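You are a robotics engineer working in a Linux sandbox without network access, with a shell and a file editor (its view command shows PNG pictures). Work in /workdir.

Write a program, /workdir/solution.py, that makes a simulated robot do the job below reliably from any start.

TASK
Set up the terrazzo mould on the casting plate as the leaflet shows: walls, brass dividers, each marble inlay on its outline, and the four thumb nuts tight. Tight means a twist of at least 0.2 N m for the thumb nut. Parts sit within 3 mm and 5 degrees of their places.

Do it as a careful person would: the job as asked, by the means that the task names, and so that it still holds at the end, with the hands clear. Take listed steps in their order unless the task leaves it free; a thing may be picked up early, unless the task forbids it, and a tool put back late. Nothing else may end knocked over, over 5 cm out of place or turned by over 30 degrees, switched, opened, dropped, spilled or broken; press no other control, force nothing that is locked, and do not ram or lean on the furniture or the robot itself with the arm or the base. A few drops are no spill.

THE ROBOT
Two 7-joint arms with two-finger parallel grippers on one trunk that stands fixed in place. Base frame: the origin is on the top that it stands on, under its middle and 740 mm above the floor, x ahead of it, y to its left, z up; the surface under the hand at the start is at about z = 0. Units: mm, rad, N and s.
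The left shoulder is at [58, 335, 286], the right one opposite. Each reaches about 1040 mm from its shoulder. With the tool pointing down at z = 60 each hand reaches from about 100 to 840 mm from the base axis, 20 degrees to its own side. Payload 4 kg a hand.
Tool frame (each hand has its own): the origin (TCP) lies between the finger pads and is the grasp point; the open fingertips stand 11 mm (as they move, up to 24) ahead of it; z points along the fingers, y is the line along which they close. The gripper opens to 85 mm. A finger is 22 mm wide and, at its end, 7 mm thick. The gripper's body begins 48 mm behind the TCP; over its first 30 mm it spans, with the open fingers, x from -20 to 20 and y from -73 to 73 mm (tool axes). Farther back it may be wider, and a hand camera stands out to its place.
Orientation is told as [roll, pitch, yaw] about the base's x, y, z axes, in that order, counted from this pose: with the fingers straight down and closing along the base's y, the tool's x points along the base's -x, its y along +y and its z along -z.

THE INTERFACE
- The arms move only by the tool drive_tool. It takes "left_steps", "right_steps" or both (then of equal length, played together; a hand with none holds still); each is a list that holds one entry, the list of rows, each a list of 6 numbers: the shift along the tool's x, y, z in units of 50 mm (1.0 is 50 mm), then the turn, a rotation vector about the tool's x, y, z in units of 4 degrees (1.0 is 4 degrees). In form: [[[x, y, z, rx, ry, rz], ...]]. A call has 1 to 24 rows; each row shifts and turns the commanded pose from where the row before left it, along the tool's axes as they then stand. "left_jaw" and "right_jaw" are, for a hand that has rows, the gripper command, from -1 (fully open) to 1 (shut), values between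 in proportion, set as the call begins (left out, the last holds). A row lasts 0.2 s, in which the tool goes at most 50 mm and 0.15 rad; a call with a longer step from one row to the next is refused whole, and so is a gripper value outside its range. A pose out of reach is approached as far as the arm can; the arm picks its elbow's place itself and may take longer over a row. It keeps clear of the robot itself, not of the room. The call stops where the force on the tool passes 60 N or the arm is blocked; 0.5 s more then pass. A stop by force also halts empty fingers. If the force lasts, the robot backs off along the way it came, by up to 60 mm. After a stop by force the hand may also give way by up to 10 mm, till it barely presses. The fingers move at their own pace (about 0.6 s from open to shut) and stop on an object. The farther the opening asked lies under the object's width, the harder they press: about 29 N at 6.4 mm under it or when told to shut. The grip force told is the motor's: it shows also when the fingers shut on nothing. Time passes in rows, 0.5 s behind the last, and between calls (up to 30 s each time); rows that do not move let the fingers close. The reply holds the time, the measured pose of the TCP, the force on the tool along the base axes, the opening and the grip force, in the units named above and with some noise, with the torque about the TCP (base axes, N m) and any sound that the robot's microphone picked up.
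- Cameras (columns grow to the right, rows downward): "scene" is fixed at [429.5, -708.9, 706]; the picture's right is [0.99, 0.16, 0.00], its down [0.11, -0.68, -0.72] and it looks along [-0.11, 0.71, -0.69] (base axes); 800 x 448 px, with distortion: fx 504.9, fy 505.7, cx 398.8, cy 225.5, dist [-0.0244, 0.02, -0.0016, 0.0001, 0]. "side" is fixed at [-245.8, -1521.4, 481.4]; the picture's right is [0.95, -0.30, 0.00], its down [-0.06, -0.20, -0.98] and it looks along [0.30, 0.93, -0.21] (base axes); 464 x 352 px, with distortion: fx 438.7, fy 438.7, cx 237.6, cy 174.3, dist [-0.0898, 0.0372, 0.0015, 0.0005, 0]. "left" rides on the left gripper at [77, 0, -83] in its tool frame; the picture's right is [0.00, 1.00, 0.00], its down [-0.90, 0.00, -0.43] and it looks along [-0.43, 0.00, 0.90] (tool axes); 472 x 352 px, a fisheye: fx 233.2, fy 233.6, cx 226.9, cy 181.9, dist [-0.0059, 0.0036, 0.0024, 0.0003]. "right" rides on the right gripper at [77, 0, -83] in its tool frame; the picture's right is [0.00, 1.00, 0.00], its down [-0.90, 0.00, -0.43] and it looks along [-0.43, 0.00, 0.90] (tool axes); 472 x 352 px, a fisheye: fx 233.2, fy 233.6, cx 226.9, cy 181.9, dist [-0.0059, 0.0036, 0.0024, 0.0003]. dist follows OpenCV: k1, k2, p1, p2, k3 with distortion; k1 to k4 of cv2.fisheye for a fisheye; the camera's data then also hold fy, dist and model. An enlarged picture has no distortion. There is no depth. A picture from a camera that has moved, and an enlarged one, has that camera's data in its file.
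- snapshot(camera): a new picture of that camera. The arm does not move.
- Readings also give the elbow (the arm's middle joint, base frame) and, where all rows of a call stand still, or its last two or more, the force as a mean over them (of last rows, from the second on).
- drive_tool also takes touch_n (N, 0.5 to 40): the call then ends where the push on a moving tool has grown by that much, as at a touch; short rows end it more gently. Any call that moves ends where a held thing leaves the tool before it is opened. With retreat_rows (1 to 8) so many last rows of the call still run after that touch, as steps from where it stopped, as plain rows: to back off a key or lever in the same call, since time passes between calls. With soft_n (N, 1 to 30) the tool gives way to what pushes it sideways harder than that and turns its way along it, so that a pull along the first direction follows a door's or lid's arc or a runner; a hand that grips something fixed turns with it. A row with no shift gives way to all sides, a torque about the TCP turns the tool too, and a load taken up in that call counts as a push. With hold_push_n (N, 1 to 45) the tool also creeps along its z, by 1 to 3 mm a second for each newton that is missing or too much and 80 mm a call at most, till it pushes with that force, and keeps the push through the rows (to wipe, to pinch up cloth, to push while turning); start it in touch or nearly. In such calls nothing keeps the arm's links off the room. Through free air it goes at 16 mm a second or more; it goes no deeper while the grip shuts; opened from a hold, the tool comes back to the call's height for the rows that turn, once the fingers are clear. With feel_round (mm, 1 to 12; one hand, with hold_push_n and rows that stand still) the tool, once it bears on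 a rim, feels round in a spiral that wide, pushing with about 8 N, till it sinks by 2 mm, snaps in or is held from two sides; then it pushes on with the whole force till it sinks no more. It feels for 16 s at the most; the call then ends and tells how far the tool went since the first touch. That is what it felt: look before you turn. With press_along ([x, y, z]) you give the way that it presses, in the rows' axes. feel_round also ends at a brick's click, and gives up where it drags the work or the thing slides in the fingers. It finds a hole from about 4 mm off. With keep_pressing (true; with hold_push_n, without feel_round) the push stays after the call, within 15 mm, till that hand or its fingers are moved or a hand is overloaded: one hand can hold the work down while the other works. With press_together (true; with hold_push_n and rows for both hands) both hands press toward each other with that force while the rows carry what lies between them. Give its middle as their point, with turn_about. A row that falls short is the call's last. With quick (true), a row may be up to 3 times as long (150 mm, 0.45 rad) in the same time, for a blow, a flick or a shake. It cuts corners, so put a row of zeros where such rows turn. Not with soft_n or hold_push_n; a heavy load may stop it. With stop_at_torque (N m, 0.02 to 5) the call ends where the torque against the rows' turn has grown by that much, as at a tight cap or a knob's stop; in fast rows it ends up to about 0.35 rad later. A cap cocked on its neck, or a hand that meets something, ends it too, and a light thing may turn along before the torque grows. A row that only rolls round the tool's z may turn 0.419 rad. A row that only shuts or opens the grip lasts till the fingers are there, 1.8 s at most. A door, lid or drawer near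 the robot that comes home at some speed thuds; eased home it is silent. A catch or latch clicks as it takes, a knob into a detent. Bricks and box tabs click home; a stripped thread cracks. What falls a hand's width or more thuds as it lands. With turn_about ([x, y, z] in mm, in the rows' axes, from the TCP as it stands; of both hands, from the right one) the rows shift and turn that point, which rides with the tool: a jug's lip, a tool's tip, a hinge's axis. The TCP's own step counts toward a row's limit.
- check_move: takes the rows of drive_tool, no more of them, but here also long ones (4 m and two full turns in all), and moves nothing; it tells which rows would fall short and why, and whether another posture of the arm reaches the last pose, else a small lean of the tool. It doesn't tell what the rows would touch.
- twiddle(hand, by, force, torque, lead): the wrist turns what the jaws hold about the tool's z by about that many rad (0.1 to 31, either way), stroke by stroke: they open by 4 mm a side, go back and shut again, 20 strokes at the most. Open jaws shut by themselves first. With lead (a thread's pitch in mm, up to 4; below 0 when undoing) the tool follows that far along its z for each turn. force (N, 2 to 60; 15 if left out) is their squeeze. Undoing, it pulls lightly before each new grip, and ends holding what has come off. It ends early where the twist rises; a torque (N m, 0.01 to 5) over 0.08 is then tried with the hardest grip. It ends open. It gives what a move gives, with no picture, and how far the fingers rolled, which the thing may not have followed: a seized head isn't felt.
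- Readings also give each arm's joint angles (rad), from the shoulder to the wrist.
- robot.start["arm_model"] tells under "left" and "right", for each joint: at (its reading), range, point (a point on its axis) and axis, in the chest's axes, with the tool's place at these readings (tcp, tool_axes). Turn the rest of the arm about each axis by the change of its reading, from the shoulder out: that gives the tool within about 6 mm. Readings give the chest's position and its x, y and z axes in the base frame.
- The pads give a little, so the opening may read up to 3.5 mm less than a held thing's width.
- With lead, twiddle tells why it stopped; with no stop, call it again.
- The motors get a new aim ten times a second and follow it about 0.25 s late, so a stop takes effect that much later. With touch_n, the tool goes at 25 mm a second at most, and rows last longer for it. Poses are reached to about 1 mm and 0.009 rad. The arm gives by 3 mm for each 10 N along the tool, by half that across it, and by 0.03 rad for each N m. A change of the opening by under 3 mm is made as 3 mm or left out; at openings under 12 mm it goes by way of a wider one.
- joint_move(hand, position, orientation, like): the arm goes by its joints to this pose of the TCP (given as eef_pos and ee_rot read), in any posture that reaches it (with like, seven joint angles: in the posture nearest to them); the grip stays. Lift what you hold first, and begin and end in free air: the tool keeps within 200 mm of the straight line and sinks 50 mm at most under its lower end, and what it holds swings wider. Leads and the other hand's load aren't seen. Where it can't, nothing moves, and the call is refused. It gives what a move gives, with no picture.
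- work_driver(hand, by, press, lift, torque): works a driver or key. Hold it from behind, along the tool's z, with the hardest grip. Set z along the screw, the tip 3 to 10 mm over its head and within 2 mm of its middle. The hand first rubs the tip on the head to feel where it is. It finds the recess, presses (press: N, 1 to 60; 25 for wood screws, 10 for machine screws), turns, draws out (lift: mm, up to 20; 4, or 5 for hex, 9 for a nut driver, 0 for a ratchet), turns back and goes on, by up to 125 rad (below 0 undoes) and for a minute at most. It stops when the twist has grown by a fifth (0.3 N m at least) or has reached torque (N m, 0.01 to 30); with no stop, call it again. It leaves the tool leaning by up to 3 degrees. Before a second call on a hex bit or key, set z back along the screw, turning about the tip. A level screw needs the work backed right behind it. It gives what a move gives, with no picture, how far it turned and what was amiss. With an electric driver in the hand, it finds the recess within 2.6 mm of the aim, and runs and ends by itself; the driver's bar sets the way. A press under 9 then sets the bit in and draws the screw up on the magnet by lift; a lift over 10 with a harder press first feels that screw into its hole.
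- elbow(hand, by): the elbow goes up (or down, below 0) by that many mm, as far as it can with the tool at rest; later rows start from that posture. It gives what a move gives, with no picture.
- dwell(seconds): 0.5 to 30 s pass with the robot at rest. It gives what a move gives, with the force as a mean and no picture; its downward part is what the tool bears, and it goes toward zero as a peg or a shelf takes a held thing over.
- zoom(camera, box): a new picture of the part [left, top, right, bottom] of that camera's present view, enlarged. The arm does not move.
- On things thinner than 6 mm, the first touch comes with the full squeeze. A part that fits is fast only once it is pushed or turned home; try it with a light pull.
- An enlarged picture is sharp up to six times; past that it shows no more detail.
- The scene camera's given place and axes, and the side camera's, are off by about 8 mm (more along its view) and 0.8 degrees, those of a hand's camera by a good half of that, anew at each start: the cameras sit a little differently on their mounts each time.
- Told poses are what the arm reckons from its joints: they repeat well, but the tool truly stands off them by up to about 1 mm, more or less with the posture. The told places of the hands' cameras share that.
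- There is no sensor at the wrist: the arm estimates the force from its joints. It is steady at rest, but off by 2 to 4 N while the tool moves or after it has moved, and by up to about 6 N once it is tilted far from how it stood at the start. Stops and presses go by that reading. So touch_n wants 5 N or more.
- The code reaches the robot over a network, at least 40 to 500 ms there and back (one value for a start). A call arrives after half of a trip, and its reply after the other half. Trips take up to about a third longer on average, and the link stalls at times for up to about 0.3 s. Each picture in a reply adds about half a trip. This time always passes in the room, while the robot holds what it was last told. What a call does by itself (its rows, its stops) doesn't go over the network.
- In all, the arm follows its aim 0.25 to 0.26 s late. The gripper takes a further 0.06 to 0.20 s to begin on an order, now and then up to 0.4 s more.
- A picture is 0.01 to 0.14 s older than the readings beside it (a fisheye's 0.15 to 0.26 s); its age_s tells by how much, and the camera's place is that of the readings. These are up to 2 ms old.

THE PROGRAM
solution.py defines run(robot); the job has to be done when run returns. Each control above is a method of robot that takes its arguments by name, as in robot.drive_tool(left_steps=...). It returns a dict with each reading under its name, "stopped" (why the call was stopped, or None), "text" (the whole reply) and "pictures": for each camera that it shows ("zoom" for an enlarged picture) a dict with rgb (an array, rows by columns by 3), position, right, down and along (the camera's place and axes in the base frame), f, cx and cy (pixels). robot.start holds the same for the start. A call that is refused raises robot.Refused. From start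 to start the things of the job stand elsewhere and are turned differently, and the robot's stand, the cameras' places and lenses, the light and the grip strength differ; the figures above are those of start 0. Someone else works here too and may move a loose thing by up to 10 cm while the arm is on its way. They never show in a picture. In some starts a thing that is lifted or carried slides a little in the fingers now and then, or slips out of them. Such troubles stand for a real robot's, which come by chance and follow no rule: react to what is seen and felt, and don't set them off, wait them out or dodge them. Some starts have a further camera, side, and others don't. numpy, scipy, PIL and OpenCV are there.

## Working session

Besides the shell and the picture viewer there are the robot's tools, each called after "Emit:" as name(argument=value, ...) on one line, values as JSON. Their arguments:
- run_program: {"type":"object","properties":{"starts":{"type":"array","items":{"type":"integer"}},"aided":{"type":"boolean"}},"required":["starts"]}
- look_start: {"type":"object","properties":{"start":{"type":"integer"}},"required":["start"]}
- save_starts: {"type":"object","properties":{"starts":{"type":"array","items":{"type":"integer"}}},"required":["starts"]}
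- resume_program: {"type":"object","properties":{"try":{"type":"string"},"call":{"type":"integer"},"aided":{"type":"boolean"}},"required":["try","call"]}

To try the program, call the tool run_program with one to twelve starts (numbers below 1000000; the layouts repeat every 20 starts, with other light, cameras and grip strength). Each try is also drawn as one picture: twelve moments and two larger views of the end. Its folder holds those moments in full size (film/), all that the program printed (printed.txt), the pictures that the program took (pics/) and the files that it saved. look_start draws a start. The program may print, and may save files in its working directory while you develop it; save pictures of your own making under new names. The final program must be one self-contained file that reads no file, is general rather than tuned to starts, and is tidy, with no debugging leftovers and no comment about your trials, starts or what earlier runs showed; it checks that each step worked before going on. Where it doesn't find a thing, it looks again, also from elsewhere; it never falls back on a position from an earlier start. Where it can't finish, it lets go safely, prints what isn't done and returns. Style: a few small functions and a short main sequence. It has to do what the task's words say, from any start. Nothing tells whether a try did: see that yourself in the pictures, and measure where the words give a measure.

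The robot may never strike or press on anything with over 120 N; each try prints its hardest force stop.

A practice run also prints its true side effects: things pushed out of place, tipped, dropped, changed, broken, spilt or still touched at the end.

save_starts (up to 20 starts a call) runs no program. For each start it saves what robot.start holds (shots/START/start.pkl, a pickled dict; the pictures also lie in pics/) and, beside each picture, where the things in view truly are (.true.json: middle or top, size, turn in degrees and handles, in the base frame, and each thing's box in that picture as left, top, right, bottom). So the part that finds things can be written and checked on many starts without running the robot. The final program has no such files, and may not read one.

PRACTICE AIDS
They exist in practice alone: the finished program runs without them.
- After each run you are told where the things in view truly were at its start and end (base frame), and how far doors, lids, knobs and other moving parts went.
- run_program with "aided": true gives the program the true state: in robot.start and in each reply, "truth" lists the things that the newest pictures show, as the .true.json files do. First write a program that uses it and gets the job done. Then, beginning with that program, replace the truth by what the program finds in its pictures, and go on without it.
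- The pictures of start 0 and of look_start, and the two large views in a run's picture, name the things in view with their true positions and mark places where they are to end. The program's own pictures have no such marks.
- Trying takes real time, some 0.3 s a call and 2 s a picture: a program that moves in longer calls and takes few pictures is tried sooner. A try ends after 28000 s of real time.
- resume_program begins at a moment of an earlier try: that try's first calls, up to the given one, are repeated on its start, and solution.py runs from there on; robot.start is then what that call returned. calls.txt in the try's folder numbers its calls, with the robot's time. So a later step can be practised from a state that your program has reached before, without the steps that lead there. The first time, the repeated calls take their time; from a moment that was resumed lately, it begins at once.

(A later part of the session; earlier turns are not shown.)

```bash
cd /workdir && ls && wc -l src/*.py dev_tail.py && cat mk.sh && cat src/1_geometry.py src/2_things.py
```

```text
ba.py
base.py
cal.pkl
cams_011_0.pkl
cams_011_2.pkl
collect_tail.py
ctx.sh
dev_tail.py
mk.sh
mv.py
off.py
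ov.py
pics
recal.pkl
rep.sh
runs
shots
sl.py
solution.py
src
start0
t1.py
t10.py
t11.py
t12.py
t13.py
t14.py
t15.py
t16.py
t17.py
t18.py
t19.py
t2.py
t20.py
t21.py
t22.py
t23.py
t24.py
t25.py
t26.py
t27.py
t28.py
t3.py
t4.py
t5.py
t6.py
t7.py
t8.py
t9.py
u.py
v
x0.pkl
y0.pkl
   68 src/1_geometry.py
  271 src/2_things.py
  149 src/3_vision.py
  152 src/4_finding.py
  190 src/5_arm.py
  113 src/6_planning.py
  122 src/7_bench.py
  210 src/8_job.py
   89 dev_tail.py
 1364 total
#!/bin/bash
# mk.sh [final | extra tail files]
cd /workdir
if [ "$1" = final ]; then cat src/*.py > solution.py; else cat src/*.py dev_tail.py "$@" > solution.py; fi
python -c "import ast;ast.parse(open('solution.py').read())"
"""Sets up the terrazzo mould: walls, dividers, inlays and thumb nuts, in the leaflet's order.

Lengths are in mm. A pose is a 4 x 4 matrix in the base frame. A thing's own frame has its
origin under its middle, x along its length and z up.
"""
import functools
import itertools
from dataclasses import dataclass, field, replace

import cv2
import numpy as np
from scipy import ndimage, optimize
from scipy.spatial.transform import Rotation

PI = np.pi
DOWN = np.diag([1.0, -1.0, -1.0, 1.0])


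# ---------------------------------------------------------------- geometry

def frame(x=0.0, y=0.0, z=0.0, yaw=0.0):
    c, s = np.cos(yaw), np.sin(yaw)
    return np.array([[c, -s, 0, x], [s, c, 0, y], [0, 0, 1, z], [0, 0, 0, 1.0]])


def motion(twist):
    """The pose for a shift and a rotation vector."""
    pose = frame(*twist[:3])
    pose[:3, :3] = Rotation.from_rotvec(twist[3:]).as_matrix()
    return pose


def turn(axis, angle):
    return motion(np.eye(6)[3 + axis] * angle)


def between(a, b):
    """The shift and rotation vector from pose a to pose b, in a's axes."""
    step = inverse(a) @ b
    return np.r_[step[:3, 3], Rotation.from_matrix(step[:3, :3]).as_rotvec()]


def inverse(pose):
    return np.linalg.inv(pose)


def apply(pose, points):
    return np.asarray(points, float) @ pose[:3, :3].T + pose[:3, 3]


def heading(pose):
    return np.arctan2(pose[1, 0], pose[0, 0])


def wrap(angle, period=2 * PI):
    return (angle + period / 2) % period - period / 2


def norm(vectors):
    return np.linalg.norm(vectors, axis=-1)


def unit(vectors):
    return vectors / np.maximum(norm(vectors), 1e-9)[..., None]


def grid(*axes):
    return np.stack(np.meshgrid(*axes, indexing="ij"), -1).reshape(-1, len(axes))


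# ---------------------------------------------------------------- solids

@dataclass
class Solid:
    """A box with its middle at pose; its upright edges are rounded with radius `corner`."""
    pose: np.ndarray
    half: np.ndarray
    corner: float = 0.0

    def moved(self, pose):
        return Solid(pose @ self.pose, self.half, self.corner)

    def distance(self, points):
        out = np.abs(apply(inverse(self.pose), points)) - self.half
        flat = out[..., :2] + self.corner
        side = norm(np.maximum(flat, 0)) + np.minimum(flat.max(-1), 0) - self.corner
        both = np.stack([side, out[..., 2]], -1)
        return norm(np.maximum(both, 0)) + np.minimum(both.max(-1), 0)

    def hides(self, points, eye):
        start = apply(inverse(self.pose), eye)
        ray = apply(inverse(self.pose), points) - start + 1e-9
        a, b = (-self.half - start) / ray, (self.half - start) / ray
        enter, leave = np.minimum(a, b).max(-1), np.maximum(a, b).min(-1)
        return (enter < leave) & (enter > 0) & (enter < 1 - 1.5 / norm(ray))

    def skin(self, spacing):
        """Points all over the surface."""
        points = grid(*[np.linspace(-h, h, int(2 * h / spacing) + 2) for h in self.half])
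        points = points[(np.abs(points) > self.half - 1e-6).any(1)]
        core = np.clip(points[:, :2], self.corner - self.half[:2], self.half[:2] - self.corner)
        bulge = points[:, :2] - core
        points[:, :2] = core + unit(bulge) * np.minimum(norm(bulge), self.corner)[:, None]
        return apply(self.pose, points)


def box(xs, ys, zs, corner=0.0):
    ends = np.array([xs, ys, zs], float)
    return Solid(frame(*ends.mean(1)), np.abs(ends[:, 1] - ends[:, 0]) / 2, corner)


def post(radius, bottom, top, x=0.0, y=0.0):
    return box((x - radius, x + radius), (y - radius, y + radius), (bottom, top), radius)


def clearance(points, solids):
    """The least distance from any of the points to any of the solids, up to 40."""
    points = np.ascontiguousarray(points.reshape(-1, 3).T)
    low, high, least = points.min(1), points.max(1), 40.0
    for solid in solids:
        middle, extent = solid.pose[:3, 3], np.abs(solid.pose[:3, :3]) @ solid.half + max(least, 0)
        if (middle + extent > low).all() and (middle - extent < high).all():
            near = (np.abs(points - middle[:, None]) < extent[:, None]).all(0)
            least = solid.distance(points[:, near].T).min(initial=least)
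    return least


def tip_reach(gap):
    """How far the fingertips stand ahead of the TCP at this opening."""
    return 11 + 0.93 * (np.sqrt(57.1 ** 2 - (gap / 2 - 4.9) ** 2) - 43)


def hand_solids(gap):
    """The fingers with their links, the gripper's body and its cameras, in the tool frame."""
    tip, solids = tip_reach(gap), []
    for side in (1, -1):
        for width, inner, outer, zs in ((11, 0, 7, (tip - 39, tip)), (8, 7, 13, (tip - 39, tip - 7)),
                                        (18, 4, 18, (-55, tip - 40)), (13, 18, 33, (-55, tip - 42)),
                                        (13, 33, max(34, 56 - gap / 2), (-55, tip - 54))):
            solids.append(box((-width, width), side * (gap / 2 + np.array([inner, outer])), zs))
    return solids + [box((-20, 20), (-73, 73), (-92, -56)), box((-52, 38), (-42, 42), (-120, -80), 25),
                     box((58, 98), (-18, 18), (-118, -78)), box((35, 78), (-46, 46), (-170, -130)),
                     post(44, -310, -120)]


# ---------------------------------------------------------------- what the things look like

def ngon(sides, radius, x=0.0, y=0.0):
    angles = np.arange(sides) * 2 * PI / sides
    return np.c_[x + radius * np.cos(angles), y + radius * np.sin(angles)]


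def oblong(length, width, slots=(), depth=0.0):
    """An outline, anticlockwise, with slots (middle, width) cut into its +y side."""
    x, y = length / 2, width / 2
    corners = [(-x, y), (-x, -y), (x, -y), (x, y)]
    for middle, wide in sorted(slots, reverse=True):
        a, b = middle + wide / 2, middle - wide / 2
        corners += [(a, y), (a, y - depth), (b, y - depth), (b, y)]
    return np.array(corners, float)


def edge(a, b, faces=((0, 0, 1), (0, 0, 1)), style=0, spacing=2.5):
    """Samples along an edge, a row each: point, direction, the two faces' normals and the style.

    Style 0 is a step in colour, 1 a printed line, 2 an edge that shows only in silhouette.
    """
    a, b = np.array(a, float), np.array(b, float)
    count = max(1, int(norm(b - a) / spacing))
    shares = (np.arange(count) + 1.0) / (count + 1)
    return np.array([np.r_[a + (b - a) * t, unit(b - a), faces[0], faces[1], style] for t in shares])


def moved_edges(pose, edges):
    vectors = [edges[:, k:k + 3] @ pose[:3, :3].T for k in (3, 6, 9)]
    return np.column_stack([apply(pose, edges[:, :3]), *vectors, edges[:, 12]])


def sides_of(outline):
    for a, b in zip(outline, np.roll(outline, -1, 0)):
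        yield a, b, np.r_[unit(b - a)[::-1] * [1, -1], 0]


def marks(outline, z, style=0, up=1):
    faces = [(0, 0, up)] * 2
    return np.vstack([edge([*a, z], [*b, z], faces, style) for a, b, _ in sides_of(outline)])


def prism(outline, bottom, top, spacing=2.5):
    sides, rows = list(sides_of(outline)), []
    for (a, b, out), (_, _, before) in zip(sides, sides[-1:] + sides):
        fine = spacing if norm(b - a) > 15 or len(outline) > 28 else 1.2
        rows += [edge([*a, top], [*b, top], [out, (0, 0, 1)], 0, fine),
                 edge([*a, bottom], [*b, bottom], [out, (0, 0, -1)], 0, 2 * fine),
                 edge([*a, bottom], [*a, top], [out, before], 2, 3)]
    return np.vstack(rows)


def notches(places, half_width, ys, z, up=1):
    return np.vstack([edge((x + side * half_width, ys[0], z), (x + side * half_width, ys[1], z), [(0, 0, up)] * 2, 0, 0.7)
                      for x in places for side in (1, -1)])


@dataclass(eq=False)
class Kind:
    name: str
    colour: str
    outline: np.ndarray          # of the top face
    height: float
    symmetry: int                # turns about z that leave it alike; 0 for a round thing
    count: int
    edges: np.ndarray = None
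    solids: list = None
    core: tuple = ()             # solids that hide some of its own edges

    def __post_init__(self):
        self.half = np.r_[self.outline.max(0), self.height / 2]
        self.top = np.c_[grid(np.linspace(-0.8, 0.8, 9), [-0.4, 0, 0.4]) * self.half[:2], np.full(27, self.height)]
        if self.edges is None:
            self.edges = prism(self.outline * (1 - 0.1 / self.half[1]), 0, self.height - 0.7)
        if self.solids is None:
            corner = {0: self.half[0], 6: 11}.get(self.symmetry, 0)
            self.solids = [Solid(frame(z=self.height / 2), self.half, corner)]

    @property
    def turns(self):
        """The turns about z that leave it alike."""
        count = self.symmetry or 24
        return [frame(yaw=2 * PI * k / count) for k in range(count)]

    def skin(self):
        return self.solids[0].skin(6)

    def gripped(self):
        """The kind with more weight on its cross edges, which alone tell how it lies along the fingers."""
        across = (np.abs(self.edges[:, 4]) > 0.9) | (self.symmetry not in (1, 2))
        return replace(self, edges=np.vstack([self.edges[~across][::3], *[self.edges[across]] * 3]))


def side_wall():
    outline = oblong(306, 24, [(x, 6) for x in (-58, 0, 58)] + [(-121, 13.4), (121, 13.4)], 5)
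    holes = [marks(ngon(20, 4.5, x), z, up=up) for x in (-139, 139) for z, up in ((28, 1), (0, -1))]
    lips = [notches((-58, 0, 58), 1.9, (7, 12), 25.5), notches((-121, 121), 5.5, (7, 12), 25.5)]
    return Kind("side wall", "white", outline, 28, 1, 2, np.vstack([prism(outline, 0, 28, 4), *holes, *lips]),
                core=[box((-130, 130), (-10, 6.5), (1, 27.5))])


def end_wall():
    outline = oblong(123, 10, [(0, 6)], 4)
    return Kind("end wall", "orange", outline, 28, 1, 2, np.vstack([prism(outline, 0, 28), notches([0], 1.9, (1, 5), 25.5)]),
                core=[box((-30, 30), (-3, 0.5), (1, 27.5))])


def divider(name, length, count, top_notches=()):
    """A strip with bevelled lower corners; the parts between top notches are bevelled above too."""
    x = length / 2
    top = [(x, 22), (x - 1.2, 24)] if top_notches else [(x, 24)]
    top += [(middle + dx, z) for middle in top_notches for dx, z in ((3.1, 24), (1.9, 22), (-1.9, 22), (-3.1, 24)) if middle + dx > 0]
    half = np.array([(x - 1.2, 0), (x, 2), *top])
    sides = list(sides_of(np.vstack([half, half[::-1] * [-1, 1]])))
    rows = []
    for (a, b, out), (_, _, before) in zip(sides, sides[-1:] + sides):
        rows += [edge([*a, z], [*b, z], [out, (0, 0, np.sign(z))]) for z in (-1.6, 1.6) if norm(b - a) > 5]
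        rows += [edge([*a, -1.5], [*a, 1.5], [out, before], 0, 0.7)]
    return Kind(name, "brass", oblong(length, 3), 24, 2, count, moved_edges(turn(0, PI / 2), np.vstack(rows)))


def nut():
    edges = np.vstack([prism(ngon(32, 13.75), 7, 18.1), marks(ngon(24, 4.35), 18.1)])
    return Kind("thumb nut", "brass", ngon(32, 14), 19, 0, 4, edges)


def plate():
    lines = [marks(shape, 0, style=1) for shape in PLATE_MARKS]
    tips = [marks(ngon(16, 3.35, x, y), STUD) for x, y in STUDS]
    solids = [box((-165, 165), (-100, 100), (-PLATE_TOP, 0))] + [post(4, 0, STUD, x, y) for x, y in STUDS]
    return Kind("plate", "white", oblong(330, 200), 0, 2, 1, np.vstack(lines + tips), solids)


def leaflet():
    """A sheet on a stand; its frame lies under the middle of the foot edge, with y to the back."""
    lean = frame(z=2) @ turn(0, np.radians(60))
    corners = apply(lean, [(-212, 304, 0), (-212, 0, 0), (212, 0, 0), (212, 304, 0)])
    edges = np.vstack([edge(a, b, [lean[:3, 2]] * 2, spacing=6) for a, b in zip(corners, corners[1:])])
    solids = [box((-214, 214), (0, 306), (-8, 0)).moved(lean), box((-214, 214), (0, 200), (0, 4)),
              box((-214, 214), (40, 152), (0, 65)), box((-214, 214), (90, 152), (0, 150))]
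    return Kind("leaflet", "white", oblong(424, 4), 2, 1, 1, edges, solids)


PLATE_TOP, STUD = 15.0, 41.3
STUDS = [(x, y) for y in (70, -70) for x in (139, -139)]
SIDE_WALL, END_WALL, NUT = side_wall(), end_wall(), nut()
LONG_DIVIDER, SHORT_DIVIDER = divider("long divider", 238, 1, (58, 0)), divider("short divider", 123, 3)
BLACK = Kind("black hexagon inlay", "black", ngon(6, 15), 24, 6, 2)
BLUE = Kind("blue round inlay", "blue", ngon(32, 13), 24, 0, 2)
RED = Kind("red square inlay", "red", oblong(24, 24), 24, 4, 2)
GREEN = Kind("green round inlay", "green", ngon(32, 13), 24, 0, 2)
DIVIDERS, INLAYS = [LONG_DIVIDER, SHORT_DIVIDER], [BLACK, BLUE, RED, GREEN]

# The leaflet's plan in the plate's frame: x runs to the reader's right, y away from the reader.
HALF_TURNS = (frame(), frame(yaw=PI))
INLAY_PLACES = [(kind, half @ frame(x, 29, 0, PI / 4 * (kind is RED)))
                for kind, x in zip(INLAYS, (-87, -29, 29, 87)) for half in HALF_TURNS]
STEPS = [[(SIDE_WALL, half @ frame(y=-70)) for half in HALF_TURNS],
         [(END_WALL, half @ frame(x=121, yaw=PI / 2)) for half in HALF_TURNS],
         [(LONG_DIVIDER, frame())],
         [(SHORT_DIVIDER, frame(x=x, yaw=PI / 2)) for x in (-58, 0, 58)],
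         INLAY_PLACES,
         [(NUT, frame(x, y, 28)) for x, y in STUDS]]
PARTS = [SIDE_WALL, END_WALL, *DIVIDERS, *INLAYS, NUT]

PLATE_MARKS = [{BLACK: ngon(6, 17.05), RED: ngon(4, 18.9)}.get(kind, ngon(32, 14.95)) + pose[:2, 3] for kind, pose in INLAY_PLACES]
PLATE, LEAFLET = plate(), leaflet()
JAR = Kind("jar", "black", ngon(32, 37), 95, 0, 1)
RACK = Kind("rack", "green", oblong(160, 109), 6, 2, 1,
            np.vstack([marks(oblong(160, 109), 6)] + [marks(oblong(160, 18) + (0, y), 18) for y in (-45, 45)]),
            [box((-80, 80), (-55, 55), (0, 6))] + [box((-80, 80), (y - 9, y + 9), (0, 18)) for y in (-45, 45)])
BACK = Kind("wall of the room", "white", oblong(1200, 2), 0, 1, 1, edge((-650, 0, 0), (600, 0, 0), spacing=6),
            [box((-1500, 1500), (0, 200), (0, 1500))])
TABLE = box((-2000, 2000), (-2000, 2000), (-100, 0))
TRUNK = [post(49, 0, 60), box((-130, 62), (-32, 32), (0, 120)),
         box((-22, 22), (-22, 22), (0, 900)).moved(frame(z=100) @ turn(1, -0.24))]


@dataclass(eq=False)
class Thing:
    kind: Kind
    pose: np.ndarray
    score: float = 1.0

    @property
    def solids(self):
        return [solid.moved(self.pose) for solid in self.kind.solids]


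def solids_of(things):
    return [solid for thing in things for solid in thing.solids]
```

```bash
cd /workdir && cat src/3_vision.py src/4_finding.py
```

```text
# ---------------------------------------------------------------- pictures and fitting

@dataclass
class Camera:
    """What is known of a hand's camera: its pose in the tool frame, and its colour cast."""
    mount: np.ndarray
    balance: np.ndarray = field(default_factory=lambda: np.ones(3))


def told_pose(picture):
    pose = np.eye(4)
    pose[:3] = np.c_[picture["right"], picture["down"], picture["along"], picture["position"]]
    return pose


class View:
    """An enlarged picture, with the solids of the hand that stand in its way."""

    def __init__(self, picture, camera, tool, gap):
        self.camera, self.tool, self.hand = camera, tool, [solid.moved(tool) for solid in hand_solids(gap)]
        self.focal, self.centre = picture["f"], np.array([picture["cx"], picture["cy"]])
        rgb = picture["rgb"].astype(np.float32)
        self.rgb = cv2.GaussianBlur(rgb * (170 / np.percentile(rgb.mean(2), 70)), (0, 0), 0.9)
        self.size = np.array(rgb.shape[1::-1])
        self.maps = None

    @property
    def pose(self):
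        return self.tool @ self.camera.mount

    def pixels(self, points):
        local = apply(inverse(self.pose), points)
        return local[..., :2] / np.maximum(local[..., 2:], 1.0) * self.focal + self.centre

    def sees(self, points, solids=()):
        pixels = self.pixels(points)
        seen = ((pixels > 3) & (pixels < self.size - 4)).all(-1)
        for solid in [*self.hand, *solids]:
            seen[seen] = ~solid.hides(points[seen], self.pose[:3, 3])
        return seen

    def sample(self, pixels, image=None):
        pixels = pixels.astype(np.float32)
        return cv2.remap(self.rgb if image is None else image, pixels[..., 0], pixels[..., 1], cv2.INTER_CUBIC,
                         borderMode=cv2.BORDER_REPLICATE)

    def edge_maps(self):
        """How much each pixel looks like a step, in eight directions, and like a dark line."""
        if self.maps is None:
            gy, gx = np.gradient(self.rgb, axis=(0, 1))
            steps = np.array([norm(gx * np.cos(a) + gy * np.sin(a)) for a in np.arange(8) * PI / 8], np.float32)
            steps = np.maximum(steps - 0.7 * np.roll(steps, 4, 0), 0)
            line = cv2.morphologyEx(self.rgb.mean(2), cv2.MORPH_BLACKHAT, np.ones((9, 9), np.uint8))
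            self.maps = np.array([cv2.GaussianBlur(m / (m + 12), (0, 0), 1.0) for m in [*steps, line]])
        return self.maps


class Trace:
    """A model's edges as they should lie in one view, and how they move with the model."""

    def __init__(self, view, edges, pose, solids):
        eye = apply(inverse(pose), view.pose[:3, 3])
        ray = unit(eye - edges[:, :3])
        first, second = (ray * edges[:, 6:9]).sum(1), (ray * edges[:, 9:12]).sum(1)
        facing = np.where(edges[:, 12] == 2, first * second < 0, np.maximum(first, second) > 0.12)
        edges = edges[facing & (norm(np.cross(ray, edges[:, 3:6])) > 0.2)]
        edges = edges[view.sees(apply(pose, edges[:, :3]), solids)]
        self.view, self.points, self.line = view, edges[:, :3], edges[:, 12] == 1
        self.pixels = self.project(pose)
        self.normal = unit(view.pixels(apply(pose, self.points + edges[:, 3:6] * 0.1)) - self.pixels)[:, ::-1] * [1, -1]
        self.flow = np.stack([(self.project(pose @ motion(d * 1e-4)) - self.pixels) * 1e4 for d in np.eye(6)], -1)

    def project(self, pose):
        return self.view.pixels(apply(pose, self.points))

    def rate(self, twists, stride):
        """The edge strength under the model for each of many trial motions."""
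        maps, pick = self.view.edge_maps(), slice(None, None, stride)
        direction = np.round(np.arctan2(self.normal[pick, 1], self.normal[pick, 0]) * 8 / PI).astype(int) % 8
        layer = np.where(self.line[pick], 8, direction)[:, None]
        u, v = [np.clip(self.pixels[pick, k, None] + self.flow[pick, k] @ twists.T + 0.5, 0, self.view.size[k] - 1).astype(np.int32)
                for k in (0, 1)]
        return maps[layer, v, u].sum(0)

    def peaks(self):
        """Across each sample: where the picture has edges (in pixels) and how clear they are."""
        offsets = np.arange(-6, 6.1, 0.5)
        across = self.pixels[:, None] + offsets[:, None] * self.normal[:, None]
        along = self.normal[:, None, ::-1] * [1, -1]
        colours = np.mean([self.view.sample(across + k * along) for k in (-1, 0, 1)], 0)
        grey = colours.mean(2)
        step = norm(colours[:, 2:] - colours[:, :-2])[:, 2:-2]
        dark = grey[:, 6:] + grey[:, :-6] - 2 * grey[:, 3:-3]
        response = np.where(self.line[:, None], dark, step)
        a, b, c = response[:, :-2], response[:, 1:-1], response[:, 2:]
        is_peak = (b > a) & (b >= c) & (b > 0)
        where = offsets[4:-4] + 0.25 * (a - c) / np.where(is_peak, a - 2 * b + c, np.inf)
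        return where, np.where(is_peak, b ** 2 / (b ** 2 + 7.0 ** 2), 0)


def traces_of(views, kind, pose, solids):
    solids = [*solids, *(solid.moved(pose) for solid in kind.core)]
    traces = [Trace(view, kind.edges, pose, solids) for view in views]
    return [trace for trace in traces if len(trace.points) >= 6]


def search(traces, slack):
    """The best of a grid of motions, each within its slack."""
    speed = np.percentile(norm(np.vstack([t.flow for t in traces]).transpose(0, 2, 1)), 80, axis=0) + 1e-6
    pitch = 2.0
    while np.prod(2 * (slack * speed // pitch) + 1) > 25000:
        pitch *= 1.1
    twists = grid(*[np.arange(-n, n + 1) * pitch / s for n, s in zip(slack * speed // pitch, speed)])
    stride = sum(len(t.points) for t in traces) // 250 + 1
    rating = sum(trace.rate(twists, stride) for trace in traces)
    return twists[np.argmax(rating * (1 - 0.02 * ((twists / (slack + 1e-9)) ** 2).sum(1)))]


def refine(traces, slack, strayed, widths):
    """The motion that draws the model onto the nearest edges, and each sample's support."""
    slope = np.vstack([(t.flow * t.normal[..., None]).sum(1) for t in traces])
    where, clear = [np.vstack(part) for part in zip(*[t.peaks() for t in traces])]
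    prior, twist = 12 / (slack + 1e-7) ** 2, np.zeros(6)
    for width in widths:
        match = clear * np.exp(-0.5 * ((where - (slope @ twist)[:, None]) / width) ** 2)
        share = match / (match.sum(1, keepdims=True) + 0.3)
        twist = np.linalg.solve(slope.T @ (slope * share.sum(1)[:, None]) + np.diag(prior * 0.1),
                                slope.T @ (share * where).sum(1) - prior * 0.1 * strayed)
    return twist, (clear * (np.abs(where - (slope @ twist)[:, None]) < 1.2)).max(1)


def fit(views, kind, guess, slack, solids=()):
    """The thing of this kind near the guess; slack bounds its shift and turn in its own axes.

    Its score is the share of its visible edges that the pictures bear out.
    """
    slack = np.array(slack, float) * [1, 1, 1, 1, 1, kind.symmetry > 0]
    traces = traces_of(views, kind, guess, solids)
    if not traces:
        return Thing(kind, guess, 0.0)
    pose, support = guess @ motion(search(traces, slack)), [0.0]
    for widths in ((2, 1.7, 1.4, 1.2), (1.2, 1, 0.8, 0.8)):
        traces = traces_of(views, kind, pose, solids)
        if traces:
            twist, support = refine(traces, slack, between(guess, pose), widths)
            pose = pose @ motion(twist)
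    return Thing(kind, pose, np.sum(support) / (len(support) + 4))


# ---------------------------------------------------------------- finding things on the bench

HUES = {"green": (138, 25, 0.05), "blue": (-117, 25, 0.04), "red": (16, 13, 0.13), "orange": (46, 9, 0.42), "brass": (75, 12, 0.38)}
SURE = 0.5                       # the score from which a fit is believed
CELL = 1.5                       # mm to a pixel of a plan view
BENCH = grid(np.arange(-120, 800, CELL), np.arange(-700, 700, CELL)).reshape(-1, int(1400 / CELL) + 1, 2)


def plan_view(views, picture_of, z, solids=(), backdrop=()):
    """The mean of the views' pictures, laid on the level plane at height z.

    It leaves out what the solids hide and what is seen against the backdrop's solids.
    """
    points = np.dstack([BENCH, np.full(BENCH.shape[:2], z)])
    total, count = np.zeros((2, *BENCH.shape[:2]), np.float32)
    for view in views:
        few, eye = points[1::3, 1::3], view.pose[:3, 3]
        seen = view.sees(few, solids) & view.sees(eye + (few - eye) * eye[2] / (eye[2] - z), backdrop)
        seen = cv2.resize(seen.astype(np.float32), BENCH.shape[1::-1]) > 0.5
        total += seen * view.sample(view.pixels(points), picture_of(view))
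        count += seen
    return total / (count + 0.05)


def stencil(shapes, yaw, draw):
    """The shapes, turned by yaw and drawn on the plan view's grid, with a sum of one."""
    reach = int(max(norm(shape).max() for shape in shapes) / CELL) + 8
    canvas = np.zeros((2 * reach + 1, 2 * reach + 1), np.uint8)
    turned = [(shape @ frame(yaw=yaw)[:2, :2].T / CELL + reach)[:, ::-1] for shape in shapes]
    draw(canvas, [np.round(shape * 16).astype(np.int32) for shape in turned])
    return canvas.astype(np.float32) / canvas.sum()


def filled(canvas, shapes):
    cv2.fillPoly(canvas, shapes, 255, cv2.LINE_AA, 4)


def outlined(canvas, shapes):
    cv2.polylines(canvas, shapes, True, 255, 1, cv2.LINE_AA, 4)


def best_matches(plan, shapes, yaws, draw, count, apart):
    """The poses at which the shapes stand out most from their surroundings in the plan view."""
    best, best_yaw = np.zeros((2, *plan.shape), np.float32)
    for yaw in yaws:
        inside = stencil(shapes, yaw, draw)
        around = (cv2.dilate(inside, np.ones((11, 11))) > 0) & (cv2.dilate(inside, np.ones((3, 3))) == 0)
        match = cv2.filter2D(plan, -1, inside - 0.8 * around.astype(np.float32) / around.sum(), borderType=cv2.BORDER_CONSTANT)
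        best_yaw[match > best] = yaw
        best = np.maximum(best, match)
    peaks = np.argwhere((best == ndimage.maximum_filter(best, int(apart / CELL))) & (best > 0.25 * best.max()))
    peaks = sorted(map(tuple, peaks), key=lambda at: -best[at])
    return [frame(*BENCH[at], 0, best_yaw[at]) for at in peaks[:count]]


def find_plate(views):
    plan = plan_view(views, lambda view: view.edge_maps()[8], PLATE_TOP)
    guesses = best_matches(cv2.GaussianBlur(plan, (0, 0), 1.5), PLATE_MARKS, np.radians(np.arange(-180, 0, 3)), outlined, 3, 40)
    fits = [fit([view], PLATE, guess @ frame(z=PLATE_TOP), [12, 12, 12, 0, 0, 0.05]) for guess in guesses for view in views]
    plate = max(fits, key=lambda thing: thing.score)
    return frame(*plate.pose[:2, 3], PLATE_TOP, heading(plate.pose)) if plate.score > 0.5 else None


def calibrate(camera, views, guess):
    """Learns the camera's true mount and colour cast from views of the plate; gives the plate's pose."""
    points, sightings, greys = np.c_[grid([-100, -35, 35, 100], [-45, 0, 45]), np.zeros(12)], [], []
    for view in views:
        plate = fit([view], PLATE, guess, [20, 20, 22, 0.025, 0.025, 0.04])
        spots = apply(plate.pose, points)
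        if plate.score > 0.5:
            sightings.append((view, view.pixels(spots)))
            greys.append(np.median(view.sample(view.pixels(spots[view.sees(spots)])[None])[0], 0))
    if len(sightings) < 4:
        return None

    def misfit(unknowns):
        camera.mount = told @ motion(unknowns[:6])
        spots = apply(guess @ frame(*unknowns[6:8], 0, unknowns[8]), points)
        return np.r_[np.concatenate([(view.pixels(spots) - seen).ravel() for view, seen in sightings]), unknowns[3:6] * 100]

    told = camera.mount
    unknowns = optimize.least_squares(misfit, np.zeros(9), loss="soft_l1", f_scale=2, x_scale="jac").x
    grey = np.median(unit(np.array(greys)), 0)
    camera.mount, camera.balance = told @ motion(unknowns[:6]), grey.mean() / grey
    return guess @ frame(*unknowns[6:8], 0, unknowns[8])


def likeness(rgb, colour):
    """How much white-balanced pixels look like the colour, from 0 to 1."""
    logs = np.log(np.maximum(rgb, 0) + 8)
    u, v, light = logs[..., 0] - logs[..., 1], logs[..., 1] - logs[..., 2], logs.mean(-1)
    strength = np.hypot(u, v)
    if colour in ("white", "black"):
        return ramp(strength, 0.19, 0.1) * (ramp(light, 5.05, 5.3) if colour == "white" else ramp(light, 5.35, 5.15))
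    hue, spread, faint = HUES[colour]
    off = np.abs(wrap(np.degrees(np.arctan2(v, u)) - hue, 360))
    glare = 0.8 * ramp(light, 5.28, 5.4) * (colour == "brass")
    return np.maximum(ramp(off, spread + 8, spread) * ramp(strength, faint, 1.4 * faint + 0.03), glare)


def ramp(values, zero, one):
    return np.clip((values - zero) / (one - zero), 0, 1).astype(np.float32)


def colour_share(views, thing, solids):
    """The share of the thing's top that shows its colour."""
    kind, shares = thing.kind, [0.0] * 3
    points = apply(thing.pose, kind.top)
    for view in views:
        seen = points[view.sees(points, solids)]
        if len(seen):
            shares += list(likeness(view.sample(view.pixels(seen)[None])[0] * view.camera.balance, kind.colour))
    return np.mean(shares)


def examine(views, kind, guess, slack, solids):
    """Fits the thing near the guess, either way round; its score also counts its colour."""
    ways = HALF_TURNS if kind.symmetry == 1 else HALF_TURNS[:1]
    thing = max((fit(views, kind, guess @ way, slack, solids) for way in ways), key=lambda thing: thing.score)
    thing.score *= min(1.0, colour_share(views, thing, solids) / 0.5)
    return thing


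def room_round(thing, solids):
    return clearance(apply(thing.pose, np.vstack([thing.kind.top, (0, 0, 2)])), solids)


def find(views, kind, count, solids):
    """Up to so many upright things of the kind that stand clear of the solids and of each other."""
    yaws = np.arange(0, PI / max(1, kind.symmetry // 2), min(3 / kind.half[0], 0.2)) if kind.symmetry else [0]
    slack, found, sure = [4 + kind.half[0] / 10, 6, 0, 0, 0, 7 / kind.half[0]], [], []
    for floor in (0, RACK.height) if kind in DIVIDERS else (0,):
        plan = plan_view(views, lambda view: likeness(view.rgb * view.camera.balance, kind.colour), floor + kind.height - 2,
                         solids, solids if kind in INLAYS else ())
        guesses = [guess @ frame(z=floor) for guess in best_matches(plan, [kind.outline], yaws, filled, count + 7, 36)]
        found += [examine(views, kind, guess, slack, solids) for guess in guesses if room_round(Thing(kind, guess), solids) > -2.5]
    for thing in sorted(found, key=lambda thing: -thing.score):
        if thing.score > (SURE if kind in PARTS else 0.25) and room_round(thing, [*solids, *solids_of(sure)]) > -0.5:
            sure.append(thing)
    return sure[:count]


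def find_furniture(views, plate, solids):
    """The leaflet and the room's wall, which stand behind the plate, the rack and the jar."""
    guesses = [plate @ frame(x, y, -PLATE_TOP) for x in (-150, -50, 50, 150) for y in (130, 160, 190, 220)]
    leaflet = max((fit(views, LEAFLET, guess, [55, 17, 0, 0, 0, 0.1]) for guess in guesses), key=lambda thing: thing.score)
    things = [leaflet, fit(views, BACK, plate @ frame(0, 380, -PLATE_TOP), [0, 40, 0, 0, 0, 0.01], leaflet.solids)]
    for kind in (RACK, JAR):
        things += find(views, kind, 1, [*solids, *solids_of(things)])
    return things
```

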